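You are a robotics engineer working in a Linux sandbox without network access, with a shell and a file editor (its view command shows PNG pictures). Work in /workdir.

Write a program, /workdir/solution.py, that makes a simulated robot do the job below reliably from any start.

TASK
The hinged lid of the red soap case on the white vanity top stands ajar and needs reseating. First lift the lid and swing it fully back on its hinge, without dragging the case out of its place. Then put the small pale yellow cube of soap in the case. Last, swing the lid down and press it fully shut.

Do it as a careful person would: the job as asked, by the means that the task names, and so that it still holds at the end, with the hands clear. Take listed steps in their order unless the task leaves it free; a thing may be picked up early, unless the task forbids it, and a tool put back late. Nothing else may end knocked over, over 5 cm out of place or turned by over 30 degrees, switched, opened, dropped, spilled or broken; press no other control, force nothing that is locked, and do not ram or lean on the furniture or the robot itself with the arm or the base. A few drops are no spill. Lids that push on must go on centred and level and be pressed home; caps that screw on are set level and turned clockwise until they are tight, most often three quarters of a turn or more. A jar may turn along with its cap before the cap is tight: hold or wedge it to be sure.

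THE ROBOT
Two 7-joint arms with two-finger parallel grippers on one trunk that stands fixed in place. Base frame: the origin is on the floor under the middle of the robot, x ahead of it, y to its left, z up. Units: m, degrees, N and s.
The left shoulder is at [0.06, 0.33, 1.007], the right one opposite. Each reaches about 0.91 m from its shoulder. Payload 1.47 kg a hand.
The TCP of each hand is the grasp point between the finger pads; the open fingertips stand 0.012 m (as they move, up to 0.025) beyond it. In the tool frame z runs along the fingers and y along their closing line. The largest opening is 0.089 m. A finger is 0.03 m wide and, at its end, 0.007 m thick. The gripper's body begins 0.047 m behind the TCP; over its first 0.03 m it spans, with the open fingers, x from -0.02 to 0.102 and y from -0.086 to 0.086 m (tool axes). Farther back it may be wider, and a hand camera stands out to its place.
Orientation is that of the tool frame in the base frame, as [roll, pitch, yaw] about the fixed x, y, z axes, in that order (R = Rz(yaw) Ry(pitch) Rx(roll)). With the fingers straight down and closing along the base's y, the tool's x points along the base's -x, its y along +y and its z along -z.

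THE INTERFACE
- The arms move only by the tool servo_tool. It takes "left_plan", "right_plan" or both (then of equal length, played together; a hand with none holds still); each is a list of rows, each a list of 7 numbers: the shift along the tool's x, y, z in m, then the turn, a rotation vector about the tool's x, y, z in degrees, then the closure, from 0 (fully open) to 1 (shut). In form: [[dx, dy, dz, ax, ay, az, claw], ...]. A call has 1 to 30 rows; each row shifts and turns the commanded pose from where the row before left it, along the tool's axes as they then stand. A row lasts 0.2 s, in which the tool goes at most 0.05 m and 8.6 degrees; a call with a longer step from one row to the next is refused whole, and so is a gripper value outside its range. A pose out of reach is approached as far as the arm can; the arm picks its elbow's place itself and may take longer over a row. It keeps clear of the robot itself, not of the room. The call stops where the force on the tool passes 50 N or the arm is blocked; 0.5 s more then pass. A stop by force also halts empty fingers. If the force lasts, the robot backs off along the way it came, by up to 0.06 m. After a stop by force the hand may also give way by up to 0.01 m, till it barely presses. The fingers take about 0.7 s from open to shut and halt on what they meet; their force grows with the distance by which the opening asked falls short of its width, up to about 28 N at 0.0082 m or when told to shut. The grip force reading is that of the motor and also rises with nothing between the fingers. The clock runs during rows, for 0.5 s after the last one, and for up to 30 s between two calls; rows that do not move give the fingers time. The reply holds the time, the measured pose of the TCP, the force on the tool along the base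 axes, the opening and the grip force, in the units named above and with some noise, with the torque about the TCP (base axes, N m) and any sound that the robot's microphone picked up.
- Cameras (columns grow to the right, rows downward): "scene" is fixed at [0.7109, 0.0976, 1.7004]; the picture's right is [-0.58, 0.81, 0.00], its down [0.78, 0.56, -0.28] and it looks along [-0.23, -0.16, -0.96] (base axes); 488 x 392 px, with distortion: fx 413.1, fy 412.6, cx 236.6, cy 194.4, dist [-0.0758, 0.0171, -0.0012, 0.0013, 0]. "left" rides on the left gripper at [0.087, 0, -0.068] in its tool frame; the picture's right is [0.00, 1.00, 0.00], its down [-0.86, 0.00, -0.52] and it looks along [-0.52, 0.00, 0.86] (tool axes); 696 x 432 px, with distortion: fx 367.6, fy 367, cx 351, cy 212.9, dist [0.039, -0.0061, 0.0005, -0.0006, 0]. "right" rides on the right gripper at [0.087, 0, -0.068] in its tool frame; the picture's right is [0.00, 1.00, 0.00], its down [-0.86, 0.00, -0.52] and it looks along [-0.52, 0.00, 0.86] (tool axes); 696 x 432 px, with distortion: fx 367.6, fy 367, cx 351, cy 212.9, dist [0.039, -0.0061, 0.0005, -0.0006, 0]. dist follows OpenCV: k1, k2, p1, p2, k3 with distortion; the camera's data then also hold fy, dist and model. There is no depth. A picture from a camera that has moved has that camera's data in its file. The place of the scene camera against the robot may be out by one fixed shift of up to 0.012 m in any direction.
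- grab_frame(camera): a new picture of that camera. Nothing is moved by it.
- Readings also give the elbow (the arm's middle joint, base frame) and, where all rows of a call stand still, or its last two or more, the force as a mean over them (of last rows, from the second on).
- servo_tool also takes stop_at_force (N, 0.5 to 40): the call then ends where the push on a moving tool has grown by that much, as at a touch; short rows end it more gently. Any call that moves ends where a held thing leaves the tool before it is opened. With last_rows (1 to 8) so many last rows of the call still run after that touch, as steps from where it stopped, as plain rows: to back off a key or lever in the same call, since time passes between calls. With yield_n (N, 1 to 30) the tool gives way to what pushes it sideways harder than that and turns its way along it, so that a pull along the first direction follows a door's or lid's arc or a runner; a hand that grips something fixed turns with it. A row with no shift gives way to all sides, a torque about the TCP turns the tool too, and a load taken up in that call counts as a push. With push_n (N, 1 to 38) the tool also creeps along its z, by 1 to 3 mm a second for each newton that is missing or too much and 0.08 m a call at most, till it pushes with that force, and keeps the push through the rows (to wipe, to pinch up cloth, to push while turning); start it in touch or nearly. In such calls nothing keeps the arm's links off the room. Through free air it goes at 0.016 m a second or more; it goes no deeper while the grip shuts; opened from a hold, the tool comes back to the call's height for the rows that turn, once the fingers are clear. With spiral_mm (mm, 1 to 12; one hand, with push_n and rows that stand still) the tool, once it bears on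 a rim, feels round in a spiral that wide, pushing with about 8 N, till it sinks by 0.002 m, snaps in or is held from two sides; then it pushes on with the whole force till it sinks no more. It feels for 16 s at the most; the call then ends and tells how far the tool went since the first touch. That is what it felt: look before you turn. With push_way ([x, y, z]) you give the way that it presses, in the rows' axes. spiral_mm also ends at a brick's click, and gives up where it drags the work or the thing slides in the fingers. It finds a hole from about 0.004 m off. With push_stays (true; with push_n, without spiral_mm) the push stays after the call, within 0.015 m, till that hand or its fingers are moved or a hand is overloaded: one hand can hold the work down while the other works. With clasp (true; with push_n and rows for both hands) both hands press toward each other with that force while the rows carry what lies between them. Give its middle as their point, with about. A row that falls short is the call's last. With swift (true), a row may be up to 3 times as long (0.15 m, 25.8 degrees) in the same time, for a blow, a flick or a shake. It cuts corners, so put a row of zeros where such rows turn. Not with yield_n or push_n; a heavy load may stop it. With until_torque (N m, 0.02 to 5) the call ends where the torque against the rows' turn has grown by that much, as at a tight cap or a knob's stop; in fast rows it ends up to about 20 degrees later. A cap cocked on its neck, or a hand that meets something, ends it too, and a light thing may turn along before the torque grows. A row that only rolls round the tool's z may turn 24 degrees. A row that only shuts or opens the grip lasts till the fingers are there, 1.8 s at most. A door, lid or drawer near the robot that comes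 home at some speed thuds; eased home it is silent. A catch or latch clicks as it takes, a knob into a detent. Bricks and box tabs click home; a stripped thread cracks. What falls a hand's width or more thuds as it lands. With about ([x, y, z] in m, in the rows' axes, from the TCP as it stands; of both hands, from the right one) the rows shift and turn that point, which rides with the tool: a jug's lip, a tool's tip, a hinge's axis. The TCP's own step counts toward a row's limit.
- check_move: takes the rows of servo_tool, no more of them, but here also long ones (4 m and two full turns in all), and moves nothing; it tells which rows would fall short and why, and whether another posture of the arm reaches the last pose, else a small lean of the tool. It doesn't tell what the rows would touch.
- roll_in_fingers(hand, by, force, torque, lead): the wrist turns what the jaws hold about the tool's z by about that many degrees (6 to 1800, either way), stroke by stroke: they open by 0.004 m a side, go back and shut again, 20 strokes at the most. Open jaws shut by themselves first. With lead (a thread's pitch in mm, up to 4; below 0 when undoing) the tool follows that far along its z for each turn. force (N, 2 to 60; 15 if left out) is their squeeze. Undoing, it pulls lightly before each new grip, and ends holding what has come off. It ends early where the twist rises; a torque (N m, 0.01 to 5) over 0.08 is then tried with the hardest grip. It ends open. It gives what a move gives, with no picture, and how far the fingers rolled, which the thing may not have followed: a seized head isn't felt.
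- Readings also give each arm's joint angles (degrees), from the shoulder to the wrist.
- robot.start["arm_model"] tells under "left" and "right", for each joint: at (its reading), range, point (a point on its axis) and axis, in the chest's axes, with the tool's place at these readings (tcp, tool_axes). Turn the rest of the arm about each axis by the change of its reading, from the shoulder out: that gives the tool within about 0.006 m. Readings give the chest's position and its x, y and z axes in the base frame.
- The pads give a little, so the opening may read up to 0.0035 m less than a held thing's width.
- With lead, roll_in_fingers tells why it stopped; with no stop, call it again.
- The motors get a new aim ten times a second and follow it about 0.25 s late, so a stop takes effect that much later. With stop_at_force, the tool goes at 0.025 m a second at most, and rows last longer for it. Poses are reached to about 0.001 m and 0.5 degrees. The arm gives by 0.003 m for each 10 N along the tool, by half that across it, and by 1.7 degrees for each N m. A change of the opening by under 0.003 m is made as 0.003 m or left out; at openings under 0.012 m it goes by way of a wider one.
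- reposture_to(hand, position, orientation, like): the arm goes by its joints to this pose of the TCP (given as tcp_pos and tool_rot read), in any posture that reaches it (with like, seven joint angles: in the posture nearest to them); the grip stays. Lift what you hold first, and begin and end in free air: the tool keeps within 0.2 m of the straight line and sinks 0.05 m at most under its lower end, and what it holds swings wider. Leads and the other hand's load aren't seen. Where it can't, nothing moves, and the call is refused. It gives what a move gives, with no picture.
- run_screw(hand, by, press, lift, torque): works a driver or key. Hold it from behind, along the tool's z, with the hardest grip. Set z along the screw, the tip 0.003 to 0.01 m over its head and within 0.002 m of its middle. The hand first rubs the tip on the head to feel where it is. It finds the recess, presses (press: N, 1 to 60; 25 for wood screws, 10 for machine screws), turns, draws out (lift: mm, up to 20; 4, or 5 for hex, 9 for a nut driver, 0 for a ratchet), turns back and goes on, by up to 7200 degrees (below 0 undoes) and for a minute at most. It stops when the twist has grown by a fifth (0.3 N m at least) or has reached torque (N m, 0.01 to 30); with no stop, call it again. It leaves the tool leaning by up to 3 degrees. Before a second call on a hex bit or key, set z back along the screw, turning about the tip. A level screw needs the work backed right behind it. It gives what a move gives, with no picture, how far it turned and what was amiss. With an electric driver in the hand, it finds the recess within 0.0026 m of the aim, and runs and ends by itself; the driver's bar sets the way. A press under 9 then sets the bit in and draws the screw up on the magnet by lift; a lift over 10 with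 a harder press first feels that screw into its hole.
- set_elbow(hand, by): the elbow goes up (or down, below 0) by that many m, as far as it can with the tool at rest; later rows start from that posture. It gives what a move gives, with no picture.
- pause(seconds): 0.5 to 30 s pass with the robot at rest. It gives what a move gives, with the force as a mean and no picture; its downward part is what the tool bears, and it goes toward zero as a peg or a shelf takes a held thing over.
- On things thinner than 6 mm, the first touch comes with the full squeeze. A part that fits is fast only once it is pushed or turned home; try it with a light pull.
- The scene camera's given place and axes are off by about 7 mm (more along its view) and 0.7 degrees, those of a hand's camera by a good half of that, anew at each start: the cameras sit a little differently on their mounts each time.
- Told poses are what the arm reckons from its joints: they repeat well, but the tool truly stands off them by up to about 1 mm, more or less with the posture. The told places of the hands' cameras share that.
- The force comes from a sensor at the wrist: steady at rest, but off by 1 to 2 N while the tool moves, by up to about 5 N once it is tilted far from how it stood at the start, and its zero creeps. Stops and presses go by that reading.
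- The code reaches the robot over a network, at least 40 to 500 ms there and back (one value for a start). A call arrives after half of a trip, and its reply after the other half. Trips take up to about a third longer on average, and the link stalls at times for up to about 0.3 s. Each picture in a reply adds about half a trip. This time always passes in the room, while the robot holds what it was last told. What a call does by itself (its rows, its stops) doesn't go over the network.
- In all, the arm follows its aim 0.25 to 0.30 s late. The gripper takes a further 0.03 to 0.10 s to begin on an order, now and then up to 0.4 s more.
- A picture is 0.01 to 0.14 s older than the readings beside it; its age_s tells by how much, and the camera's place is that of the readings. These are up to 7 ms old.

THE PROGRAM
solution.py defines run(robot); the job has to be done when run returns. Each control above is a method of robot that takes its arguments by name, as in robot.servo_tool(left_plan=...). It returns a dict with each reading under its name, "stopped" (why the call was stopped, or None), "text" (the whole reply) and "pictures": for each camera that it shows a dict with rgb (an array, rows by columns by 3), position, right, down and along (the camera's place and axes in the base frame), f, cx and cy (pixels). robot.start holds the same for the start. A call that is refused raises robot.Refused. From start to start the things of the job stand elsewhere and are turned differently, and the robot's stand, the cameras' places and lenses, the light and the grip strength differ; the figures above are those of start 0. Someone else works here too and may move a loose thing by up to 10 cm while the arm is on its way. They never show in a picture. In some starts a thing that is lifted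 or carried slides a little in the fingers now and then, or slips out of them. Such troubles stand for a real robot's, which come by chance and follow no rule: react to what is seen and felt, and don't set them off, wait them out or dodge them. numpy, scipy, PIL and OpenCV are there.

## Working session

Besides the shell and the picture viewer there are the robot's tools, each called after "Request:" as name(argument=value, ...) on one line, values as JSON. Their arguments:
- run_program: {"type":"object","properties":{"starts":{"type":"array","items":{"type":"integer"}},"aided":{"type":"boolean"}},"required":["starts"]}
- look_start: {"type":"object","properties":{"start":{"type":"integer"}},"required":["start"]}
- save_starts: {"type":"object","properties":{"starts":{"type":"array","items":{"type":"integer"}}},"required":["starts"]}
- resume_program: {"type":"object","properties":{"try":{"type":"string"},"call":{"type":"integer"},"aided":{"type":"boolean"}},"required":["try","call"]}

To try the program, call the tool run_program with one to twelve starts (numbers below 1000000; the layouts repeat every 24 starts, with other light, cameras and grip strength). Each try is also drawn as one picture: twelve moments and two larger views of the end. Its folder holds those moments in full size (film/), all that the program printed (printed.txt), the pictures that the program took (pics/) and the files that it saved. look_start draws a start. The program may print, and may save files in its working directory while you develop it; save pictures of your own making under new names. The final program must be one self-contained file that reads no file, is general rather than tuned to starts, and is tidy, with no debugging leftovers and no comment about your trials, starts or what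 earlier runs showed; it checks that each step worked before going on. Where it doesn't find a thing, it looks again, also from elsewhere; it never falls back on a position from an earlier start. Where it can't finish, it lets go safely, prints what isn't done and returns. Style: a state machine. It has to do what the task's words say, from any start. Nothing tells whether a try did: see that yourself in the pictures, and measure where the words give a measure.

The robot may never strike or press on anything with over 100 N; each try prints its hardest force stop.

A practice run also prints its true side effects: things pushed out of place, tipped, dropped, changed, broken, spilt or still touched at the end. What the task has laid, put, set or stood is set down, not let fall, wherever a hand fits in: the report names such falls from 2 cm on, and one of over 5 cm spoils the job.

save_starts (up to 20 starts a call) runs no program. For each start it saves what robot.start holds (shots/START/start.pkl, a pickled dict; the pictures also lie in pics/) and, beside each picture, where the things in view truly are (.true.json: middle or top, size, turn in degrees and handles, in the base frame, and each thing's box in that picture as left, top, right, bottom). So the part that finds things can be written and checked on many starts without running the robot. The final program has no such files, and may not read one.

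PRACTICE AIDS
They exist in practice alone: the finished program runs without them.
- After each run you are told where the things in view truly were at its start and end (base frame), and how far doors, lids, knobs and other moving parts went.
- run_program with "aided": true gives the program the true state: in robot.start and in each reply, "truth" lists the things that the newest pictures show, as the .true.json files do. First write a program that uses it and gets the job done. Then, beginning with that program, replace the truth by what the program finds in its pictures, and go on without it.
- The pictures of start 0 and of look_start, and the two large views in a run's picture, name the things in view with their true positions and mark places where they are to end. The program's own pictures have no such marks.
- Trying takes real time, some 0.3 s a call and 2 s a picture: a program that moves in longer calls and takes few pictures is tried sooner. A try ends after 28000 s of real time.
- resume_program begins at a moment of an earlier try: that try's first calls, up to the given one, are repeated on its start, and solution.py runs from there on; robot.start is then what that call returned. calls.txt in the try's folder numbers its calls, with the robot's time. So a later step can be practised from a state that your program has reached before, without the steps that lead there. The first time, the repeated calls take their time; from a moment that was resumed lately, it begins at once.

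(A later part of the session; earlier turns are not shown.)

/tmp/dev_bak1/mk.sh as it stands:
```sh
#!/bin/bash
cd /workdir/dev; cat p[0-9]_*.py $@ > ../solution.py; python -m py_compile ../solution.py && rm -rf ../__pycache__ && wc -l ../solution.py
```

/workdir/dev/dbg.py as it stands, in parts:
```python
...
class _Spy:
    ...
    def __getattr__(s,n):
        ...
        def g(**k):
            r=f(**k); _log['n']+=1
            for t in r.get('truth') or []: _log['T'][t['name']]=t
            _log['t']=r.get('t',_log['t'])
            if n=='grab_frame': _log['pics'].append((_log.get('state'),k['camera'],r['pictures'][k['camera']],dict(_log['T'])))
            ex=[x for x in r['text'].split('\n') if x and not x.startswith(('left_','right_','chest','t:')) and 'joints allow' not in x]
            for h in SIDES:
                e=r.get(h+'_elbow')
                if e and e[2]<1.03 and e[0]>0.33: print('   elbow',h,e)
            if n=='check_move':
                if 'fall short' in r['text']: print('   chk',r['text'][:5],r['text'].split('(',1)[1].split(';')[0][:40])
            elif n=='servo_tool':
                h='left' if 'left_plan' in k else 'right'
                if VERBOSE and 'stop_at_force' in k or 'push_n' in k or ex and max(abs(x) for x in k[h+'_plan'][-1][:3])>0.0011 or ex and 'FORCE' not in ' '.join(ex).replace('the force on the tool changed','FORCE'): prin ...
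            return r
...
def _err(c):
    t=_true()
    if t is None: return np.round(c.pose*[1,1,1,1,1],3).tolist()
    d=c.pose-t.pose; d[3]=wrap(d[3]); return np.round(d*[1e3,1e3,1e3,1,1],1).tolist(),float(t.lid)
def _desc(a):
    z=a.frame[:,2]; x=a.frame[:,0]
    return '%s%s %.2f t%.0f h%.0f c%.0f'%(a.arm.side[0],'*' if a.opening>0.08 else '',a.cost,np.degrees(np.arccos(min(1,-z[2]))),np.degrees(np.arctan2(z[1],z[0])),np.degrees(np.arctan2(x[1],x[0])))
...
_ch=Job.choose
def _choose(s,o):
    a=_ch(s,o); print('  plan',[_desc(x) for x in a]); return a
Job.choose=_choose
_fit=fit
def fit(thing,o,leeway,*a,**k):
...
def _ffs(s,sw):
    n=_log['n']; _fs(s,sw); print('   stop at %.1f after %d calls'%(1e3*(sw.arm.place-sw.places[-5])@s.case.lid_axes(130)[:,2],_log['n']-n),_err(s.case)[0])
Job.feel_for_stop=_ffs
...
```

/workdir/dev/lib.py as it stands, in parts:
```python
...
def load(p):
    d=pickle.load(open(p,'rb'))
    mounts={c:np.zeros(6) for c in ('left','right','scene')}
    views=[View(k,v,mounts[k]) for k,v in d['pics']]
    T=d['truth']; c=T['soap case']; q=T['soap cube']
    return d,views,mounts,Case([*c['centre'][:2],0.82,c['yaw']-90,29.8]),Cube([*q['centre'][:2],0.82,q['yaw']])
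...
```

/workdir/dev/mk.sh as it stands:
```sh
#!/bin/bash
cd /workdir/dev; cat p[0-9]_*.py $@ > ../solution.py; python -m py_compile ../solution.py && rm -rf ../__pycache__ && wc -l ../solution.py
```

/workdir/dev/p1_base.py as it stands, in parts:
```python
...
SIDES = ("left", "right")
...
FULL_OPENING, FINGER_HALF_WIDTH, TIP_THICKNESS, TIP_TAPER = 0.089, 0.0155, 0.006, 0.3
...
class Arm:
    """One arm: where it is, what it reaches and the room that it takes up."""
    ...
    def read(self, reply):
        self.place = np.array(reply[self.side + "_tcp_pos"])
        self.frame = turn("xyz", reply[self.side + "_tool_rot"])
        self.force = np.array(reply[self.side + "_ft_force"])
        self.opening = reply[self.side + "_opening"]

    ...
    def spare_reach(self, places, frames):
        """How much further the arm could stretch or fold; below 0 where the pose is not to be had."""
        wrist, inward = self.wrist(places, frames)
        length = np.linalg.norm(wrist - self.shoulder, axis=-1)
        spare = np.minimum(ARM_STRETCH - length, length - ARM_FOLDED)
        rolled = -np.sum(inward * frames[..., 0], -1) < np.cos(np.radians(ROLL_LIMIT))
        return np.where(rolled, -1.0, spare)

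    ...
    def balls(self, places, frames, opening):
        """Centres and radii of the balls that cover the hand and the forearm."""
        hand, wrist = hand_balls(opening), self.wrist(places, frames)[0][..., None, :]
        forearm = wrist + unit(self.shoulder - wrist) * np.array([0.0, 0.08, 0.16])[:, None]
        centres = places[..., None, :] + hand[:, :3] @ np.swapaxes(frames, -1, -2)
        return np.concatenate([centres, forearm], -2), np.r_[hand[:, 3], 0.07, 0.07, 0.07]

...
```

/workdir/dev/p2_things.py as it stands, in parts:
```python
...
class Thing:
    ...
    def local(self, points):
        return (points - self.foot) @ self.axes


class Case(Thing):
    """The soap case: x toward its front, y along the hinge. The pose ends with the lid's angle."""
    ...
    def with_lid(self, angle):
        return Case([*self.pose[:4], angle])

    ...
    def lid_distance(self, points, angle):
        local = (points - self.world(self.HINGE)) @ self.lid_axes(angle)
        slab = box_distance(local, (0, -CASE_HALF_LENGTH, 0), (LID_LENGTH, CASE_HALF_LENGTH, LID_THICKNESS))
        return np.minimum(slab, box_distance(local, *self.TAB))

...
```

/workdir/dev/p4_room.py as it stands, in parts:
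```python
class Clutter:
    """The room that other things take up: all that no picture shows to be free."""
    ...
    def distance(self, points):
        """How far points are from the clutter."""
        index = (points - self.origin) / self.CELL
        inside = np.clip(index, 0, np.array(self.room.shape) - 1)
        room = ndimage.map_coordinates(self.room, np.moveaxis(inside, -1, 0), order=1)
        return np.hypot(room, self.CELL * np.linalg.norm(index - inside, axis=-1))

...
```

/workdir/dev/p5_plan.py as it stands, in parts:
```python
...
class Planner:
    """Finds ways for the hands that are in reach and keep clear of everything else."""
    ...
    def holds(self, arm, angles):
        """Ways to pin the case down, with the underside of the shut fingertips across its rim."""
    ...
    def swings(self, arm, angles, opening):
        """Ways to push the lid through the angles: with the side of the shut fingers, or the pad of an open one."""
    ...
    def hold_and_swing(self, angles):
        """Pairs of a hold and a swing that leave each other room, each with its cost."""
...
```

Request:
run_program(starts=[4,13], aided=true)

```text
start 4: the program ran to its end; ended at 152 s after 97 calls; force stops 0; side effects: none; picture: runs/020_start4/film.png
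truly, at the start (base frame, m): soap case lid middle [0.649, -0.082, 0.875], turned to 29.8 degrees (shut 0.0, open 130.0); soap cube middle [0.57, -0.208, 0.832], turned -86.0 degrees; soap case middle [0.65, -0.075, 0.836], turned 168.0 degrees; drinking glass middle [0.569, 0.34, 0.868], turned -90.0 degrees
truly, at the end (base frame, m): soap case lid middle [0.643, -0.105, 0.872], turned to 25.1 degrees (shut 0.0, open 130.0); soap cube middle [0.57, -0.208, 0.832], turned -86.0 degrees; soap case middle [0.643, -0.1, 0.836], turned -176.0 degrees; drinking glass middle [0.569, 0.34, 0.868], turned -90.0 degrees
truly, parts that move: soap case lid turns from 0 (shut) to 130 (open) degrees: 29.8 at the start, 25.1 to 30 on the way, 25.1 at the end; toothbrush button slides from 0 (shut) to 3 (open) mm: -0 at the start, -0 to -0 on the way, -0 at the end; brush head turns from 0 (shut) to 360 (open) degrees: -0 at the start, -0 to -0 on the way, -0 at the end; charger contact lid turns from 0 (shut) to 100 (open) degrees: 100 at the start, 100 to 100 on the way, 100 at the end; vaporiser switch turns from -9 (shut) to 9 (open) degrees: -9 at the start, -9 to -9 on the way, -9 at the end; roller heater switch turns from -9 (shut) to 9 (open) degrees: -9 at the start, -9 to -9 on the way, -9 at the end; hair dryer switch turns from -9 (shut) to 9 (open) degrees: -9 at the start, -9 to -9 on the way, -9 at the end; vanity top right drawer slides from 0 (shut) to 362 (open) mm: 0 at the start, 0 to 0 on the way, 0 at the end
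#35 t65 ([0.2, 0.4, 3.5, 0.1, -0.5], 29.8) OPEN_LID
  plan ['l 0.00 t30 h-102 c78']
[0.65, -0.076, 0.836] 169.0 0 29.9 [ 0.3 -0.1  0.2]
[0.646, -0.084, 0.836] 175.0 0 30.0 [ 0.2  0.2 -0.5]
[0.645, -0.086, 0.836] 177.0 0 30.0 [ 0.2  0.1 -0.3]
[0.645, -0.086, 0.836] 177.0 0 30.0 [0.3 0.1 0. ]
[0.645, -0.086, 0.836] 177.0 0 30.0 [ 0.6 -0.1  0.1]
[0.644, -0.087, 0.836] 178.0 0 29.7 [ 0.3  0.2 -0.1]
  plan ['l 0.00 t40 h-102 c78']
[0.644, -0.092, 0.836] 179.0 0 26.3 [-0.1  0.2 -0.2]
[0.643, -0.096, 0.836] -178.0 0 26.0 [ 0.1  0.4 -0.2]
[0.643, -0.1, 0.836] -176.0 0 25.1 [ 0.   0.3 -0.1]
[0.643, -0.1, 0.836] -176.0 0 25.1 [-0.2  0.2 -0.1]
[0.643, -0.1, 0.836] -176.0 0 25.1 [ 0.   0.3 -0.3]
[0.643, -0.1, 0.836] -176.0 0 25.1 [0.  0.3 0. ]
[0.643, -0.1, 0.836] -176.0 0 25.1 [0.1 0.2 0. ]
[0.643, -0.1, 0.836] -176.0 0 25.1 [-0.1  0.3  0.2]
Done: the lid was swung back, the soap is in the case and the lid is shut.
end t152 calls 97 pics 37 cpu 15

start 13: the program ran to its end; ended at 155 s after 98 calls; force stops 0; side effects: none; picture: runs/020_start13/film.png
truly, at the start (base frame, m): soap case lid middle [0.626, 0.089, 0.875], turned to 29.8 degrees (shut 0.0, open 130.0); soap cube middle [0.777, 0.071, 0.832], turned -9.0 degrees; soap case middle [0.633, 0.087, 0.836], turned 72.0 degrees; drinking glass middle [0.569, 0.34, 0.868], turned -90.0 degrees; hair roller middle [0.689, 0.3, 0.851], turned -90.0 degrees; hair roller middle [0.689, 0.36, 0.851], turned -90.0 degrees; hair dryer middle [0.749, -0.22, 0.852], turned -90.0 degrees
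truly, at the end (base frame, m): soap case lid middle [0.615, 0.092, 0.875], turned to 29.8 degrees (shut 0.0, open 130.0); soap cube middle [0.777, 0.071, 0.832], turned -9.0 degrees; soap case middle [0.622, 0.089, 0.836], turned 65.0 degrees; drinking glass middle [0.569, 0.34, 0.868], turned -90.0 degrees
truly, parts that move: soap case lid turns from 0 (shut) to 130 (open) degrees: 29.8 at the start, 29.8 to 29.9 on the way, 29.8 at the end; brush head turns from 0 (shut) to 360 (open) degrees: -0 at the start, -0 to -0 on the way, -0 at the end; toothbrush button slides from 0 (shut) to 3 (open) mm: -0 at the start, -0 to -0 on the way, -0 at the end; roller heater switch turns from -9 (shut) to 9 (open) degrees: -9 at the start, -9 to -9 on the way, -9 at the end; vaporiser switch turns from -9 (shut) to 9 (open) degrees: -9 at the start, -9 to -9 on the way, -9 at the end; charger contact lid turns from 0 (shut) to 100 (open) degrees: 100 at the start, 100 to 100 on the way, 100 at the end; hair dryer switch turns from -9 (shut) to 9 (open) degrees: -9 at the start, -9 to -9 on the way, -9 at the end; vanity top right drawer slides from 0 (shut) to 362 (open) mm: 0 at the start, 0 to 0 on the way, 0 at the end
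#35 t69 ([-0.2, -1.2, 1.4, 0.3, 1.2], 29.8) OPEN_LID
  plan ['r 0.07 t31 h89 c162']
[0.633, 0.087, 0.836] 72.0 0 29.8 [ 0.  -0.1 -0.2]
[0.627, 0.088, 0.836] 68.0 0 29.9 [-0.1  0.1 -0.4]
[0.624, 0.088, 0.836] 66.0 0 29.8 [0.2 0.2 0. ]
[0.622, 0.089, 0.836] 65.0 0 29.8 [ 0.1 -0.2 -0.1]
[0.622, 0.089, 0.836] 65.0 0 29.8 [ 0.1 -0.1 -0.1]
[0.622, 0.089, 0.836] 65.0 0 29.8 [ 0.4 -0.2 -0.3]
  plan ['l 0.00 t10 h-18 c-18']
[0.622, 0.089, 0.836] 65.0 0 29.8 [ 0.   0.5 -0.2]
[0.622, 0.089, 0.836] 65.0 0 29.8 [-0.2  0.6  0.4]
[0.622, 0.089, 0.836] 65.0 0 29.8 [0.1 0.3 0.3]
[0.622, 0.089, 0.836] 65.0 0 29.8 [-0.3  0.5  0.3]
[0.622, 0.089, 0.836] 65.0 0 29.8 [-0.5  0.2  0. ]
[0.622, 0.089, 0.836] 65.0 0 29.8 [-0.1  0.4  0.2]
[0.622, 0.089, 0.836] 65.0 0 29.8 [-0.2  0.1  0. ]
[0.622, 0.089, 0.836] 65.0 0 29.8 [-0.4  0.4  0.4]
Done: the lid was swung back, the soap is in the case and the lid is shut.
end t155 calls 98 pics 37 cpu 15
```

```bash
cd /workdir/dev; python - <<'E'
s=open('dbg.py').read()
s=s.replace("    if t is None: return np.round(c.pose*[1,1,1,1,1],3).tolist()","    if t is None: return '%.3f %.3f %.3f h%.0f lid%.1f'%tuple(c.pose),")
s=s.replace(",_err(s.case)[0])",")")
s=s.replace("or 'push_n' in k or ex and","or 'push_n' in k and (ex or abs(r[h+'_ft_force'][2]-k['push_n'])>3) or ex and")
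s=s.replace("    a=_ch(s,o); print('  plan',[_desc(x) for x in a]); return a","    a=_ch(s,o)\n    if len(a)>1 or a[0].cost>0.8: print('  plan',*[_desc(x) for x in a],sep=' | ')\n    return a")
open('dbg.py','w').write(s)
E
./mk.sh dbg.py
```

```text
1407 ../solution.py
```

Request:
run_program(starts=[24,26,29,30,32,34,38,43,44,47])

```text
start 24: the program ran to its end; ended at 488 s after 209 calls; force stops 0; side effects: none; picture: runs/021_start24/film.png
truly, at the start (base frame, m): soap case lid middle [0.725, 0.07, 0.875], turned to 29.8 degrees (shut 0.0, open 130.0); soap cube middle [0.619, -0.097, 0.832], turned 85.0 degrees; soap case middle [0.721, 0.064, 0.836], turned -32.0 degrees; hair dryer middle [0.749, -0.171, 0.852], turned -90.0 degrees; hair dryer switch middle [0.744, -0.212, 0.872], turned to -9.0 degrees (shut -9.0, open 9.0); drinking glass middle [0.569, 0.39, 0.868], turned -90.0 degrees
truly, at the end (base frame, m): soap case lid middle [0.717, 0.068, 0.858], turned to -0.0 degrees (shut 0.0, open 130.0); soap case middle [0.717, 0.068, 0.836], turned -30.0 degrees; brush head middle [0.678, 0.57, 1.032], turned to -0.0 degrees (shut 0.0, open 360.0); drinking glass middle [0.569, 0.39, 0.868], turned -90.0 degrees
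truly, parts that move: soap case lid turns from 0 (shut) to 130 (open) degrees: 29.8 at the start, -0 to 130 on the way, -0 at the end; hair dryer switch turns from -9 (shut) to 9 (open) degrees: -9 at the start, -9 to -9 on the way, -9 at the end; brush head turns from 0 (shut) to 360 (open) degrees: -0 at the start, -0 to -0 on the way, -0 at the end; vaporiser switch turns from -9 (shut) to 9 (open) degrees: -9 at the start, -9 to -9 on the way, -9 at the end; charger contact lid turns from 0 (shut) to 100 (open) degrees: 100 at the start, 100 to 100 on the way, 100 at the end; roller heater switch turns from -9 (shut) to 9 (open) degrees: -9 at the start, -9 to -9 on the way, -9 at the end; vanity top right drawer slides from 0 (shut) to 362 (open) mm: 0 at the start, 0 to 0 on the way, 0 at the end; vanity second right drawer slides from 0 (shut) to 362 (open) mm: 0 at the start, 0 to 0 on the way, 0 at the end
#35 t78 ('0.721 0.063 0.820 h238 lid29.9',) OPEN_LID
  plan | l 0.78 t65 h-30 c-120 | r 0.12 t42 h36 c58
   stop at 3.8 after 1 calls
   track 0.92 4.3
#81 t193 ('0.720 0.066 0.820 h240 lid129.9',) FIND_SOAP
  plan | r 0.18 t30 h-3 c-3 | r 0.09 t30 h57 c57
#132 t304 ('0.720 0.066 0.820 h240 lid129.8',) LOWER_LID
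  plan | r 0.14 t48 h45 c135 | l 0.02 t16 h-48 c-120
#178 t415 ('0.719 0.066 0.820 h240 lid36.4',) PRESS_LID
   #188 l 17.0  F [-5.2, 0.6, 17.7] z 0.8864 heard: click
#209 t486 ('0.717 0.068 0.820 h240 lid-0.8',) DONE
Done: the lid was swung back, the soap is in the case and the lid is shut.
end t486 calls 209 pics 52 cpu 49

start 26: the program ran to its end; ended at 428 s after 208 calls; force stops 0; side effects: none; picture: runs/021_start26/film.png
truly, at the start (base frame, m): soap case lid middle [0.635, 0.157, 0.875], turned to 29.8 degrees (shut 0.0, open 130.0); soap cube middle [0.74, -0.029, 0.832], turned -49.0 degrees; soap case middle [0.633, 0.164, 0.836], turned -163.0 degrees; drinking glass middle [0.569, 0.39, 0.868], turned -90.0 degrees
truly, at the end (base frame, m): soap case lid middle [0.634, 0.163, 0.858], turned to -0.0 degrees (shut 0.0, open 130.0); soap case middle [0.634, 0.163, 0.836], turned -163.0 degrees; brush head middle [0.678, 0.57, 1.032], turned to -0.0 degrees (shut 0.0, open 360.0); drinking glass middle [0.569, 0.39, 0.868], turned -90.0 degrees
truly, parts that move: soap case lid turns from 0 (shut) to 130 (open) degrees: 29.8 at the start, -0 to 130 on the way, -0 at the end; brush head turns from 0 (shut) to 360 (open) degrees: -0 at the start, -0 to -0 on the way, -0 at the end; roller heater switch turns from -9 (shut) to 9 (open) degrees: -9 at the start, -9 to -9 on the way, -9 at the end; vaporiser switch turns from -9 (shut) to 9 (open) degrees: -9 at the start, -9 to -9 on the way, -9 at the end; charger contact lid turns from 0 (shut) to 100 (open) degrees: 100 at the start, 100 to 100 on the way, 100 at the end; toothbrush button slides from 0 (shut) to 3 (open) mm: -0 at the start, -0 to -0 on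 the way, -0 at the end; hair dryer switch turns from -9 (shut) to 9 (open) degrees: -9 at the start, -9 to -9 on the way, -9 at the end; vanity top right drawer slides from 0 (shut) to 362 (open) mm: 0 at the start, 0 to 0 on the way, 0 at the end
#35 t68 ('0.633 0.164 0.822 h107 lid30.0',) OPEN_LID
  plan | r 0.49 t66 h-1 c91 | l 0.00 t10 h-73 c107
   stop at 0.2 after 1 calls
#81 t176 ('0.632 0.164 0.821 h108 lid131.0',) FIND_SOAP
  plan | l 0.34 t23 h-49 c-49 | l 0.03 t23 h-79 c-79
#132 t270 ('0.632 0.164 0.821 h108 lid130.9',) LOWER_LID
  plan | l 0.08 t37 h-30 c-120 | r 0.02 t38 h83 c108
#177 t367 ('0.633 0.163 0.821 h107 lid36.0',) PRESS_LID
   #187 l 16.7  F [-3.6, 1.4, 16.3] z 0.8878 heard: click
#208 t427 ('0.635 0.162 0.821 h108 lid-0.5',) DONE
Done: the lid was swung back, the soap is in the case and the lid is shut.
end t427 calls 208 pics 52 cpu 51

start 29: the program ran to its end; ended at 476 s after 208 calls; force stops 0; side effects: none; picture: runs/021_start29/film.png
truly, at the start (base frame, m): soap case lid middle [0.728, 0.247, 0.875], turned to 29.8 degrees (shut 0.0, open 130.0); soap cube middle [0.572, -0.044, 0.832], turned -25.0 degrees; soap case middle [0.726, 0.254, 0.836], turned -163.0 degrees; drinking glass middle [0.619, 0.39, 0.868], turned -90.0 degrees
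truly, at the end (base frame, m): soap case lid middle [0.725, 0.252, 0.858], turned to -0.0 degrees (shut 0.0, open 130.0); soap case middle [0.725, 0.252, 0.836], turned -163.0 degrees; drinking glass middle [0.619, 0.39, 0.868], turned -90.0 degrees; brush head middle [0.728, 0.57, 1.032], turned to -0.0 degrees (shut 0.0, open 360.0)
truly, parts that move: soap case lid turns from 0 (shut) to 130 (open) degrees: 29.8 at the start, -0 to 130 on the way, -0 at the end; brush head turns from 0 (shut) to 360 (open) degrees: -0 at the start, -0 to -0 on the way, -0 at the end; roller heater switch turns from -9 (shut) to 9 (open) degrees: -9 at the start, -9 to -9 on the way, -9 at the end; toothbrush button slides from 0 (shut) to 3 (open) mm: -0 at the start, -0 to -0 on the way, -0 at the end; vaporiser switch turns from -9 (shut) to 9 (open) degrees: -9 at the start, -9 to -9 on the way, -9 at the end; charger contact lid turns from 0 (shut) to 100 (open) degrees: 100 at the start, 100 to 100 on the way, 100 at the end; hair dryer switch turns from -9 (shut) to 9 (open) degrees: -9 at the start, -9 to -9 on the way, -9 at the end; vanity top middle drawer slides from 0 (shut) to 362 (open) mm: 0 at the start, 0 to 0 on the way, 0 at the end
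#35 t79 ('0.725 0.253 0.822 h107 lid29.7',) OPEN_LID
  plan | r 1.15 t66 h29 c121 | l* 0.14 t18 h-16 c19
   stop at 1.4 after 1 calls
#81 t191 ('0.726 0.252 0.821 h107 lid132.2',) FIND_SOAP
  plan | l 0.01 t8 h65 c65 | l 0.01 t8 h-70 c-70
#132 t298 ('0.726 0.252 0.821 h107 lid132.2',) LOWER_LID
  plan | r 0.29 t65 h30 c-60 | l 0.21 t21 h-27 c-73
#178 t407 ('0.725 0.251 0.821 h107 lid37.7',) PRESS_LID
   #187 l 10.5  F [-2.3, -0.4, 10.7] z 0.8886 heard: click
#208 t474 ('0.725 0.251 0.821 h107 lid0.2',) DONE
Done: the lid was swung back, the soap is in the case and the lid is shut.
end t474 calls 208 pics 52 cpu 44

start 30: the program ran to its end; ended at 408 s after 209 calls; force stops 0; side effects: none; picture: runs/021_start30/film.png
truly, at the start (base frame, m): soap case lid middle [0.561, 0.227, 0.875], turned to 29.8 degrees (shut 0.0, open 130.0); soap cube middle [0.541, -0.235, 0.832], turned -112.0 degrees; soap case middle [0.558, 0.233, 0.836], turned -153.0 degrees; drinking glass middle [0.569, 0.34, 0.868], turned -90.0 degrees; toothbrush button middle [0.674, 0.52, 0.91], slid to -0.0 (shut 0.0, open 0.003); hair roller middle [0.689, 0.36, 0.851], turned -90.0 degrees; hair roller middle [0.689, 0.3, 0.851], turned -90.0 degrees; electric toothbrush middle [0.689, 0.52, 0.93], turned -90.0 degrees; tissue wad middle [0.558, 0.573, 0.834], turned -89.0 degrees; lotion bottle middle [0.619, 0.69, 0.911], turned -90.0 degrees; hair dryer middle [0.749, -0.221, 0.852], turned -90.0 degrees
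truly, at the end (base frame, m): soap case lid middle [0.559, 0.231, 0.858], turned to -0.0 degrees (shut 0.0, open 130.0); soap case middle [0.559, 0.231, 0.836], turned -153.0 degrees; brush head middle [0.678, 0.52, 1.032], turned to -0.0 degrees (shut 0.0, open 360.0); drinking glass middle [0.569, 0.34, 0.868], turned -90.0 degrees; toothbrush button middle [0.674, 0.52, 0.91], slid to -0.0 (shut 0.0, open 0.003)
truly, parts that move: soap case lid turns from 0 (shut) to 130 (open) degrees: 29.8 at the start, -0 to 130 on the way, -0 at the end; toothbrush button slides from 0 (shut) to 3 (open) mm: -0 at the start, -0 to -0 on the way, -0 at the end; brush head turns from 0 (shut) to 360 (open) degrees: -0 at the start, -0 to -0 on the way, -0 at the end; roller heater switch turns from -9 (shut) to 9 (open) degrees: -9 at the start, -9 to -9 on the way, -9 at the end; vaporiser switch turns from -9 (shut) to 9 (open) degrees: -9 at the start, -9 to -9 on the way, -9 at the end; charger contact lid turns from 0 (shut) to 100 (open) degrees: 100 at the start, 100 to 100 on the way, 100 at the end; vanity top middle drawer slides from 0 (shut) to 362 (open) mm: 0 at the start, 0 to 0 on the way, 0 at the end; vanity top right drawer slides from 0 (shut) to 362 (open) mm: 0 at the start, 0 to 0 on the way, 0 at the end
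#35 t68 ('0.557 0.233 0.823 h117 lid30.2',) OPEN_LID
  plan | r 1.18 t66 h16 c104 | l* 0.58 t18 h-6 c30
   stop at 2.7 after 1 calls
#80 t163 ('0.558 0.233 0.821 h117 lid129.7',) FIND_SOAP
  plan | l 0.18 t30 h-21 c159 | l 0.21 t30 h114 c-66
#133 t258 ('0.559 0.233 0.821 h117 lid129.2',) LOWER_LID
  plan | r 0.34 t65 h0 c90 | l 0.00 t5 h117 c-63
#179 t351 ('0.558 0.232 0.822 h117 lid38.5',) PRESS_LID
   #188 l 10.6  F [-3.4, 1.4, 11.3] z 0.8898 heard: click
#209 t408 ('0.559 0.232 0.821 h117 lid-0.2',) DONE
Done: the lid was swung back, the soap is in the case and the lid is shut.
end t408 calls 209 pics 52 cpu 49

start 32: the program ran to its end; ended at 472 s after 208 calls; force stops 0; side effects: none; picture: runs/021_start32/film.png
truly, at the start (base frame, m): soap case lid middle [0.631, 0.158, 0.875], turned to 29.8 degrees (shut 0.0, open 130.0); soap cube middle [0.629, -0.011, 0.832], turned 172.0 degrees; soap case middle [0.624, 0.161, 0.836], turned -110.0 degrees; drinking glass middle [0.619, 0.29, 0.868], turned -90.0 degrees; tissue wad middle [0.608, 0.523, 0.834], turned -89.0 degrees; hair roller middle [0.739, 0.25, 0.851], turned -90.0 degrees
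truly, at the end (base frame, m): soap case lid middle [0.62, 0.16, 0.858], turned to -0.0 degrees (shut 0.0, open 130.0); soap case middle [0.621, 0.159, 0.836], turned -111.0 degrees; brush head middle [0.728, 0.47, 1.032], turned to -0.0 degrees (shut 0.0, open 360.0); drinking glass middle [0.619, 0.29, 0.868], turned -90.0 degrees
truly, parts that move: soap case lid turns from 0 (shut) to 130 (open) degrees: 29.8 at the start, -0 to 130 on the way, -0 at the end; brush head turns from 0 (shut) to 360 (open) degrees: -0 at the start, -0 to -0 on the way, -0 at the end; toothbrush button slides from 0 (shut) to 3 (open) mm: -0 at the start, -0 to -0 on the way, -0 at the end; roller heater switch turns from -9 (shut) to 9 (open) degrees: -9 at the start, -9 to -9 on the way, -9 at the end; vaporiser switch turns from -9 (shut) to 9 (open) degrees: -9 at the start, -9 to -9 on the way, -9 at the end; charger contact lid turns from 0 (shut) to 100 (open) degrees: 100 at the start, 100 to 100 on the way, 100 at the end; vanity top middle drawer slides from 0 (shut) to 362 (open) mm: 0 at the start, 0 to 0 on the way, 0 at the end; vanity top right drawer slides from 0 (shut) to 362 (open) mm: 0 at the start, 0 to 0 on the way, 0 at the end
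#35 t76 ('0.624 0.161 0.819 h160 lid30.5',) OPEN_LID
  plan | r 0.27 t65 h30 c120 | l* 0.04 t18 h37 c73
   stop at 1.8 after 1 calls
#81 t192 ('0.623 0.160 0.819 h160 lid129.8',) FIND_SOAP
  plan | l 0.01 t8 h-8 c-8 | l 0.00 t8 h-23 c-23
#132 t294 ('0.623 0.160 0.819 h159 lid129.9',) LOWER_LID
  plan | r 0.14 t48 h60 c-30 | l* 0.00 t5 h-21 c69
#177 t403 ('0.622 0.159 0.819 h159 lid36.0',) PRESS_LID
   #187 l 16.8  F [-4.1, 1.1, 15.2] z 0.8879 heard: click
#208 t470 ('0.621 0.159 0.819 h159 lid0.7',) DONE
Done: the lid was swung back, the soap is in the case and the lid is shut.
end t470 calls 208 pics 52 cpu 55

start 34: the program ran to its end; ended at 450 s after 206 calls; force stops 0; side effects: none; picture: runs/021_start34/film.png
truly, at the start (base frame, m): soap case lid middle [0.644, 0.131, 0.875], turned to 29.8 degrees (shut 0.0, open 130.0); soap cube middle [0.567, -0.236, 0.832], turned -81.0 degrees; soap case middle [0.65, 0.128, 0.836], turned 61.0 degrees; drinking glass middle [0.569, 0.34, 0.868], turned -90.0 degrees; hair roller middle [0.689, 0.3, 0.851], turned -90.0 degrees; hair roller middle [0.689, 0.36, 0.851], turned -90.0 degrees; mosquito mat middle [0.749, 0.17, 0.822], turned -90.0 degrees; mosquito mat middle [0.749, 0.12, 0.822], turned -75.0 degrees; toothbrush button middle [0.674, 0.52, 0.91], slid to -0.0 (shut 0.0, open 0.003); roller heater switch middle [0.794, 0.265, 0.845], turned to -9.0 degrees (shut -9.0, open 9.0); hair dryer middle [0.749, -0.221, 0.852], turned -90.0 degrees
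truly, at the end (base frame, m): soap case lid middle [0.647, 0.128, 0.858], turned to -0.0 degrees (shut 0.0, open 130.0); soap case middle [0.647, 0.128, 0.836], turned 61.0 degrees; brush head middle [0.678, 0.52, 1.032], turned to -0.0 degrees (shut 0.0, open 360.0); drinking glass middle [0.569, 0.34, 0.868], turned -90.0 degrees; toothbrush button middle [0.674, 0.52, 0.91], slid to -0.0 (shut 0.0, open 0.003)
truly, parts that move: soap case lid turns from 0 (shut) to 130 (open) degrees: 29.8 at the start, -0 to 130 on the way, -0 at the end; toothbrush button slides from 0 (shut) to 3 (open) mm: -0 at the start, -0 to -0 on the way, -0 at the end; roller heater switch turns from -9 (shut) to 9 (open) degrees: -9 at the start, -9 to -9 on the way, -9 at the end; brush head turns from 0 (shut) to 360 (open) degrees: -0 at the start, -0 to -0 on the way, -0 at the end; vaporiser switch turns from -9 (shut) to 9 (open) degrees: -9 at the start, -9 to -9 on the way, -9 at the end; charger contact lid turns from 0 (shut) to 100 (open) degrees: 100 at the start, 100 to 100 on the way, 100 at the end; hair dryer switch turns from -9 (shut) to 9 (open) degrees: -9 at the start, -9 to -9 on the way, -9 at the end; vanity top right drawer slides from 0 (shut) to 362 (open) mm: 0 at the start, 0 to 0 on the way, 0 at the end
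#35 t75 ('0.650 0.128 0.821 h330 lid30.7',) OPEN_LID
  plan | r 0.32 t57 h75 c-15 | l* 0.29 t0 h150 c60
   stop at 0.7 after 1 calls
#80 t181 ('0.649 0.129 0.820 h330 lid130.3',) FIND_SOAP
  plan | l 0.84 t30 h-80 c-80 | l 0.56 t15 h-35 c-35
#131 t286 ('0.649 0.129 0.820 h330 lid130.4',) LOWER_LID
  plan | r 0.08 t37 h75 c-15 | l 0.00 t25 h-30 c-30
#176 t385 ('0.647 0.129 0.820 h330 lid36.2',) PRESS_LID
   #185 l 10.2  F [-2.0, -0.3, 9.1] z 0.8906 heard: click
#206 t448 ('0.647 0.129 0.820 h330 lid-0.2',) DONE
Done: the lid was swung back, the soap is in the case and the lid is shut.
end t448 calls 206 pics 52 cpu 47

start 38: the program ran to its end; ended at 413 s after 209 calls; force stops 0; side effects: none; picture: runs/021_start38/film.png
truly, at the start (base frame, m): soap case lid middle [0.704, -0.047, 0.875], turned to 29.8 degrees (shut 0.0, open 130.0); soap cube middle [0.775, 0.086, 0.832], turned 2.0 degrees; soap case middle [0.706, -0.04, 0.836], turned 166.0 degrees; drinking glass middle [0.569, 0.34, 0.868], turned -90.0 degrees; hair roller middle [0.689, 0.3, 0.851], turned -90.0 degrees
truly, at the end (base frame, m): soap case lid middle [0.703, -0.043, 0.858], turned to -0.0 degrees (shut 0.0, open 130.0); soap case middle [0.702, -0.043, 0.836], turned 165.0 degrees; brush head middle [0.678, 0.52, 1.032], turned to -0.0 degrees (shut 0.0, open 360.0); drinking glass middle [0.569, 0.34, 0.868], turned -90.0 degrees; toothbrush button middle [0.674, 0.52, 0.91], slid to -0.0 (shut 0.0, open 0.003)
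truly, parts that move: soap case lid turns from 0 (shut) to 130 (open) degrees: 29.8 at the start, -0 to 130 on the way, -0 at the end; brush head turns from 0 (shut) to 360 (open) degrees: -0 at the start, -0 to -0 on the way, -0 at the end; toothbrush button slides from 0 (shut) to 3 (open) mm: -0 at the start, -0 to -0 on the way, -0 at the end; charger contact lid turns from 0 (shut) to 100 (open) degrees: 100 at the start, 100 to 100 on the way, 100 at the end; vaporiser switch turns from -9 (shut) to 9 (open) degrees: -9 at the start, -9 to -9 on the way, -9 at the end; roller heater switch turns from -9 (shut) to 9 (open) degrees: -9 at the start, -9 to -9 on the way, -9 at the end; hair dryer switch turns from -9 (shut) to 9 (open) degrees: -9 at the start, -9 to -9 on the way, -9 at the end; vanity top right drawer slides from 0 (shut) to 362 (open) mm: 0 at the start, 0 to 0 on the way, 0 at the end
#35 t67 ('0.706 -0.041 0.819 h76 lid29.7',) OPEN_LID
  plan | r 1.14 t66 h-1 c91 | l* 0.15 t52 h-85 c-2
   track 0.77 4.1
   stop at 0.1 after 1 calls
#80 t165 ('0.707 -0.042 0.820 h75 lid129.0',) FIND_SOAP
  plan | l 1.37 t30 h2 c2 | l 0.69 t30 h-88 c-88
#131 t255 ('0.707 -0.042 0.820 h75 lid128.8',) LOWER_LID
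  plan | l 0.08 t37 h-60 c30 | r 0.30 t15 h75 c-105
   track 0.55 1.4
#178 t354 ('0.706 -0.041 0.820 h75 lid36.1',) PRESS_LID
   #188 r 16.7  F [-2.7, -0.7, 16.4] z 0.8914 heard: click
   track 0.91 4.0
#209 t413 ('0.703 -0.043 0.820 h75 lid-0.3',) DONE
Done: the lid was swung back, the soap is in the case and the lid is shut.
end t413 calls 209 pics 52 cpu 50

start 43: the program ran to its end; ended at 610 s after 257 calls; force stops 0; side effects: none; picture: runs/021_start43/film.png
truly, at the start (base frame, m): soap case lid middle [0.672, 0.266, 0.875], turned to 29.8 degrees (shut 0.0, open 130.0); soap cube middle [0.526, -0.053, 0.832], turned 86.0 degrees; soap case middle [0.671, 0.273, 0.836], turned -175.0 degrees; drinking glass middle [0.569, 0.39, 0.868], turned -90.0 degrees; toothbrush button middle [0.674, 0.57, 0.91], slid to -0.0 (shut 0.0, open 0.003); tissue wad middle [0.558, 0.623, 0.834], turned -89.0 degrees; hair roller middle [0.689, 0.41, 0.851], turned -90.0 degrees; electric toothbrush middle [0.689, 0.57, 0.93], turned -90.0 degrees; hair roller middle [0.689, 0.35, 0.851], turned -90.0 degrees; lotion bottle middle [0.619, 0.74, 0.911], turned -90.0 degrees
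truly, at the end (base frame, m): soap case lid middle [0.673, 0.266, 0.858], turned to -0.0 degrees (shut 0.0, open 130.0); soap case middle [0.673, 0.266, 0.836], turned -176.0 degrees; brush head middle [0.678, 0.57, 1.032], turned to -0.0 degrees (shut 0.0, open 360.0); drinking glass middle [0.569, 0.39, 0.868], turned -90.0 degrees
truly, parts that move: soap case lid turns from 0 (shut) to 130 (open) degrees: 29.8 at the start, -0 to 130 on the way, -0 at the end; toothbrush button slides from 0 (shut) to 3 (open) mm: -0 at the start, -0 to -0 on the way, -0 at the end; brush head turns from 0 (shut) to 360 (open) degrees: -0 at the start, -0 to -0 on the way, -0 at the end; roller heater switch turns from -9 (shut) to 9 (open) degrees: -9 at the start, -9 to -9 on the way, -9 at the end; vaporiser switch turns from -9 (shut) to 9 (open) degrees: -9 at the start, -9 to -9 on the way, -9 at the end; charger contact lid turns from 0 (shut) to 100 (open) degrees: 100 at the start, 100 to 100 on the way, 100 at the end; hair dryer switch turns from -9 (shut) to 9 (open) degrees: -9 at the start, -9 to -9 on the way, -9 at the end; vanity top middle drawer slides from 0 (shut) to 362 (open) mm: 0 at the start, 0 to 0 on the way, 0 at the end
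#35 t83 ('0.672 0.273 0.820 h95 lid29.9',) OPEN_LID
  plan | r 1.43 t66 h29 c-59 | l* 1.14 t0 h-85 c5
   #44 r 0 5.0 F [0.7, 0.2, -0.1] z 0.8864 right hand out of reach, approached as far as the arm can: row 4 (row 4: the arm is stretched; short by 0.008 m and 0.0 degrees)
Setback in swinging the lid back: the right hand did not get through: it fell short
#82 t191 ('0.672 0.273 0.820 h95 lid30.0',) OPEN_LID
  plan | r 1.38 t66 h29 c121 | l* 0.60 t18 h-28 c8
   track 0.69 4.3
   track 0.71 4.1
   stop at 2.2 after 1 calls
   track 0.91 4.9
#127 t305 ('0.672 0.270 0.820 h94 lid130.4',) FIND_SOAP
  plan | l 0.01 t8 h87 c87 | l 0.00 t8 h102 c102
#180 t425 ('0.672 0.270 0.820 h94 lid130.5',) LOWER_LID
  plan | r 0.27 t65 h30 c120 | l 0.00 t5 h-86 c94
#227 t542 ('0.672 0.266 0.820 h94 lid37.1',) PRESS_LID
   #236 l 10.7  F [-2.7, 0.5, 10.9] z 0.8879 heard: click
#257 t608 ('0.673 0.266 0.820 h93 lid-0.6',) DONE
Done: the lid was swung back, the soap is in the case and the lid is shut.
end t608 calls 257 pics 64 cpu 62

start 44: the program ran to its end; ended at 602 s after 322 calls; force stops 0; side effects: none; picture: runs/021_start44/film.png
truly, at the start (base frame, m): soap case lid middle [0.55, 0.085, 0.875], turned to 29.8 degrees (shut 0.0, open 130.0); soap cube middle [0.538, 0.174, 0.832], turned 146.0 degrees; soap case middle [0.546, 0.08, 0.836], turned -38.0 degrees; drinking glass middle [0.569, 0.34, 0.868], turned -90.0 degrees; hair roller middle [0.689, 0.3, 0.851], turned -90.0 degrees; hair roller middle [0.689, 0.36, 0.851], turned -90.0 degrees; toothbrush button middle [0.674, 0.52, 0.91], slid to -0.0 (shut 0.0, open 0.003)
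truly, at the end (base frame, m): soap case lid middle [0.549, 0.08, 0.858], turned to -0.0 degrees (shut 0.0, open 130.0); soap case middle [0.549, 0.08, 0.836], turned -38.0 degrees; brush head middle [0.678, 0.52, 1.032], turned to -0.0 degrees (shut 0.0, open 360.0); drinking glass middle [0.569, 0.34, 0.868], turned -90.0 degrees; toothbrush button middle [0.674, 0.52, 0.91], slid to -0.0 (shut 0.0, open 0.003)
truly, parts that move: soap case lid turns from 0 (shut) to 130 (open) degrees: 29.8 at the start, -0 to 130 on the way, -0 at the end; toothbrush button slides from 0 (shut) to 3 (open) mm: -0 at the start, -0 to -0 on the way, -0 at the end; brush head turns from 0 (shut) to 360 (open) degrees: -0 at the start, -0 to -0 on the way, -0 at the end; roller heater switch turns from -9 (shut) to 9 (open) degrees: -9 at the start, -9 to -9 on the way, -9 at the end; vaporiser switch turns from -9 (shut) to 9 (open) degrees: -9 at the start, -9 to -9 on the way, -9 at the end; charger contact lid turns from 0 (shut) to 100 (open) degrees: 100 at the start, 100 to 100 on the way, 100 at the end; hair dryer switch turns from -9 (shut) to 9 (open) degrees: -9 at the start, -9 to -9 on the way, -9 at the end; vanity top middle drawer slides from 0 (shut) to 362 (open) mm: 0 at the start, 0 to 0 on the way, 0 at the end
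#35 t65 ('0.546 0.079 0.820 h232 lid30.4',) FIND_SOAP
  plan | l 0.19 t15 h55 c55 | l 0.51 t15 h55 c55
#95 t174 ('0.546 0.079 0.821 h232 lid30.1',) OPEN_LID
  plan | r 0.26 t65 h90 c-0 | l* 0.02 t18 h109 c-35
   stop at 3.4 after 1 calls
#140 t267 ('0.546 0.080 0.820 h232 lid130.5',) FIND_SOAP
  plan | l 0.05 t15 h55 c55 | l 0.00 t15 h55 c55
Setback in taking the soap: the cube is no longer where it was
#196 t361 ('0.546 0.080 0.821 h232 lid130.8',) FIND_SOAP
  plan | l 0.00 t0 h-34 c-34 | l 0.00 t0 h-124 c-124
#247 t454 ('0.546 0.080 0.820 h232 lid130.4',) LOWER_LID
  plan | r 0.07 t25 h105 c15 | l 0.00 t25 h-128 c-128
#292 t548 ('0.547 0.080 0.821 h232 lid36.7',) PRESS_LID
   #301 l 9.4  F [-3.1, 0.3, 8.5] z 0.8873 heard: click
#322 t601 ('0.548 0.080 0.821 h232 lid0.5',) DONE
Done: the lid was swung back, the soap is in the case and the lid is shut.
end t601 calls 322 pics 80 cpu 81

start 47: the program ran to its end; ended at 561 s after 262 calls; force stops 0; side effects: none; picture: runs/021_start47/film.png
truly, at the start (base frame, m): soap case lid middle [0.617, 0.123, 0.875], turned to 29.8 degrees (shut 0.0, open 130.0); soap cube middle [0.55, 0.24, 0.832], turned -130.0 degrees; soap case middle [0.624, 0.122, 0.836], turned 80.0 degrees; drinking glass middle [0.569, 0.39, 0.868], turned -90.0 degrees; hair roller middle [0.689, 0.35, 0.851], turned -90.0 degrees; hair dryer middle [0.749, -0.171, 0.852], turned -90.0 degrees; hair roller middle [0.689, 0.41, 0.851], turned -90.0 degrees; hair dryer switch middle [0.744, -0.212, 0.872], turned to -9.0 degrees (shut -9.0, open 9.0); mosquito mat middle [0.749, 0.22, 0.822], turned -90.0 degrees
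truly, at the end (base frame, m): soap case lid middle [0.619, 0.12, 0.858], turned to -0.0 degrees (shut 0.0, open 130.0); soap case middle [0.619, 0.12, 0.836], turned 80.0 degrees; brush head middle [0.678, 0.57, 1.032], turned to -0.0 degrees (shut 0.0, open 360.0); drinking glass middle [0.569, 0.39, 0.868], turned -90.0 degrees
truly, parts that move: soap case lid turns from 0 (shut) to 130 (open) degrees: 29.8 at the start, -0 to 130 on the way, -0 at the end; hair dryer switch turns from -9 (shut) to 9 (open) degrees: -9 at the start, -9 to -9 on the way, -9 at the end; brush head turns from 0 (shut) to 360 (open) degrees: -0 at the start, -0 to -0 on the way, -0 at the end; roller heater switch turns from -9 (shut) to 9 (open) degrees: -9 at the start, -9 to -9 on the way, -9 at the end; vaporiser switch turns from -9 (shut) to 9 (open) degrees: -9 at the start, -9 to -9 on the way, -9 at the end; charger contact lid turns from 0 (shut) to 100 (open) degrees: 100 at the start, 100 to 100 on the way, 100 at the end; toothbrush button slides from 0 (shut) to 3 (open) mm: -0 at the start, -0 to -0 on the way, -0 at the end; vanity top right drawer slides from 0 (shut) to 362 (open) mm: 0 at the start, 0 to 0 on the way, 0 at the end
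#35 t76 ('0.624 0.123 0.820 h-10 lid30.8',) OPEN_LID
  plan | r 0.39 t40 h99 c-6 | l* 0.15 t18 h-133 c83
   stop at 2.8 after 1 calls
#80 t184 ('0.621 0.122 0.821 h-9 lid129.5',) FIND_SOAP
  plan | l 0.00 t0 h50 c50 | l 0.00 t0 h-10 c-10
Setback in taking the soap: the cube is no longer where it was
#136 t295 ('0.621 0.122 0.821 h-9 lid129.8',) FIND_SOAP
  plan | l 0.01 t7 h49 c49 | l 0.00 t7 h-11 c-11
#187 t399 ('0.622 0.122 0.820 h-9 lid129.9',) LOWER_LID
  plan | r 0.10 t37 h90 c-0 | l 0.00 t25 h-9 c-9
#232 t497 ('0.620 0.120 0.820 h-9 lid37.7',) PRESS_LID
   #241 l 10.2  F [-1.7, 0.8, 10.4] z 0.8876 heard: click
#262 t560 ('0.619 0.120 0.820 h-9 lid-1.2',) DONE
Done: the lid was swung back, the soap is in the case and the lid is shut.
end t560 calls 262 pics 66 cpu 61
```

```bash
cd /workdir/dev; cat > t_brk.py <<'E'
from lib import *
import sys
from multiprocessing import Pool
W=pickle.load(open('/tmp/worlds.pkl','rb'))
HARD=[(2,32),(4,-42),(6,-93),(6,42),(8,40),(9,-31),(9,14),(9,59),(10,31),(14,-44),(0,13),(0,58),(5,17),(5,62),(19,5),(19,50),(21,-45),(19,95),(19,-130),(7,180)]
def desc(a,case,C,angles,hold):
    z=a.frame[:,2]; x=a.frame[:,0]
    c,r=a.arm.balls(a.places,a.frame,a.opening)
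    s='%s%s c%.2f t%.0f h%.0f reach%.0f clut%.0f top%.0f'%(a.arm.side[0],'*'*(a.opening>0),a.cost,np.degrees(np.arccos(min(1,-z[2]))),np.degrees(np.arctan2(z[1],z[0])),1e3*a.arm.spare_reach(a.places[2:],a.frame).min(),1e3*(C.distance(c)-r).min(),1e3*(c[...,2]-r-C.top).min())
    if hold: s+=' lid%.0f'%(1e3*(case.lid_distance(c[2:4],min(angles))-r).min())+' at%s'%np.round(1e3*case.local(a.places[-1]+z*0.024)[:2])
    return s
def one(job):
    s,h=job; w=W[s]
    arms=[Arm(x,w['start']) for x in SIDES]
    case=Case(w['case']); case=Case([*case.foot,h,30])
    C=Clutter(case.foot[2]); C.room,C.ground,C.front=w['room'],w['ground'],w['front']
    out=''
    for c,ang in ((case,np.linspace(30,130,11)),(case.with_lid(130),np.linspace(130,38,11))):
        t=time.process_time(); PL=Planner(arms,c,C); P=PL.hold_and_swing(ang); t=time.process_time()-t
        if P:
            cost,(a,b)=min(P,key=lambda x:x[0])
            out+=' %.2f'%cost+((' [%s | %s]'%(desc(a,c,C,ang,1),desc(b,c,C,ang,0))) if cost>1.5 and len(sys.argv)>1 else '')
        else: out+=' NONE'+str([(len(PL.holds(a,ang)),len(PL.swings(a,ang,0.)),len(PL.swings(a,ang,FULL_OPENING))) for a in arms])
    return s,np.round(case.foot[:2],2).tolist(),h,out,'%.0fs'%t
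with Pool(2) as p:
    for r in p.imap(one,HARD): print(*r,flush=True)
E
OMP_NUM_THREADS=1 python t_brk.py v
```

```text
2 [0.63, 0.16] 32  4.39 [l c1.50 t19 h-82 reach105 clut11 top28 lid4 at[41. 22.] | r* c2.70 t31 h105 reach3 clut47 top32] 0.32 5s
4 [0.65, -0.07] -42  3.38 [l c3.16 t66 h1 reach107 clut14 top16 lid1 at[ 43. -47.] | r* c0.08 t33 h110 reach31 clut25 top47] 0.67 6s
6 [0.56, 0.23] -93  0.80 NONE[(200, 0, 0), (200, 0, 0)] 5s
6 [0.56, 0.23] 42  2.89 [r c2.64 t66 h91 reach61 clut17 top17 lid1 at[ 34. -49.] | l* c0.12 t18 h-81 reach135 clut24 top48] 0.70 6s
8 [0.62, 0.16] 40  2.68 [r c2.48 t66 h91 reach27 clut20 top16 lid2 at[ 44. -45.] | l* c0.08 t25 h-102 reach92 clut23 top48] 0.29 5s
9 [0.73, 0.03] -31  2.83 [r c1.11 t29 h62 reach48 clut21 top28 lid5 at[ 41. -45.] | l* c1.63 t10 h-31 reach10 clut24 top31] 0.23 3s
9 [0.73, 0.03] 14  4.02 [l c1.67 t29 h-62 reach47 clut12 top28 lid4 at[41. 48.] | r* c2.30 t31 h87 reach5 clut13 top32] 0.99 2s
9 [0.73, 0.03] 59  2.96 [r c2.43 t66 h14 reach126 clut32 top17 lid1 at[34. 50.] | l c0.09 t31 h-48 reach38 clut24 top44] 0.29 5s
10 [0.65, 0.13] 31  3.58 [r c3.42 t66 h76 reach69 clut9 top16 lid1 at[ 44. -47.] | l* c0.16 t18 h-92 reach102 clut27 top48] 0.52 4s
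14 [0.7, -0.04] -44  3.60 [l c2.63 t66 h1 reach106 clut17 top17 lid1 at[ 34. -50.] | r c0.09 t31 h63 reach38 clut32 top44] 0.19 4s
0 [0.72, 0.06] 13  3.22 [l c1.42 t29 h-77 reach33 clut14 top28 lid5 at[41. 45.] | r* c1.77 t31 h86 reach7 clut26 top32] 0.33 2s
0 [0.72, 0.06] 58  2.79 [r c1.84 t66 h-1 reach79 clut40 top16 lid3 at[43. 43.] | l* c0.41 t25 h-84 reach12 clut32 top48] 0.10 5s
5 [0.72, 0.25] 17  NONE[(2, 6, 35), (0, 0, 0)] 3.79 [r c3.79 t66 h61 reach6 clut10 top17 lid1 at[ 24. -50.] | l c0.00 t25 h17 reach144 clut39 top50] 2s
5 [0.72, 0.25] 62  NONE[(9, 18, 27), (0, 0, 0)] 3.77 [r c3.39 t66 h29 reach1 clut22 top17 lid1 at[32. 50.] | l c0.02 t16 h-46 reach22 clut42 top63] 2s
19 [0.67, 0.27] 5  3.95 [r c3.04 t66 h76 reach6 clut7 top16 lid4 at[ 43. -40.] | l c0.67 t0 h-175 reach19 clut27 top48] 0.89 2s
19 [0.67, 0.27] 50  NONE[(0, 13, 26), (0, 0, 0)] NONE[(3, 50, 44), (0, 1, 0)] 2s
21 [0.69, -0.11] -45  4.92 [l c4.38 t66 h1 reach67 clut0 top17 lid1 at[ 34. -50.] | r* c0.12 t25 h97 reach36 clut21 top48] 0.50 4s
19 [0.67, 0.27] 95  2.58 [r c1.40 t66 h29 reach41 clut41 top16 lid3 at[43. 42.] | l* c1.02 t10 h-85 reach23 clut8 top47] 0.29 3s
19 [0.67, 0.27] -130  2.91 [r c0.40 t65 h45 reach68 clut62 top14 lid7 at[ 22. -45.] | l* c0.90 t20 h50 reach45 clut9 top47] 1.02 6s
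7 [0.54, 0.1] 180  1.57 [r c1.57 t65 h30 reach63 clut181 top18 lid6 at[26. 32.] | l* c0.00 t20 h-0 reach131 clut77 top47] 0.45 12s
```

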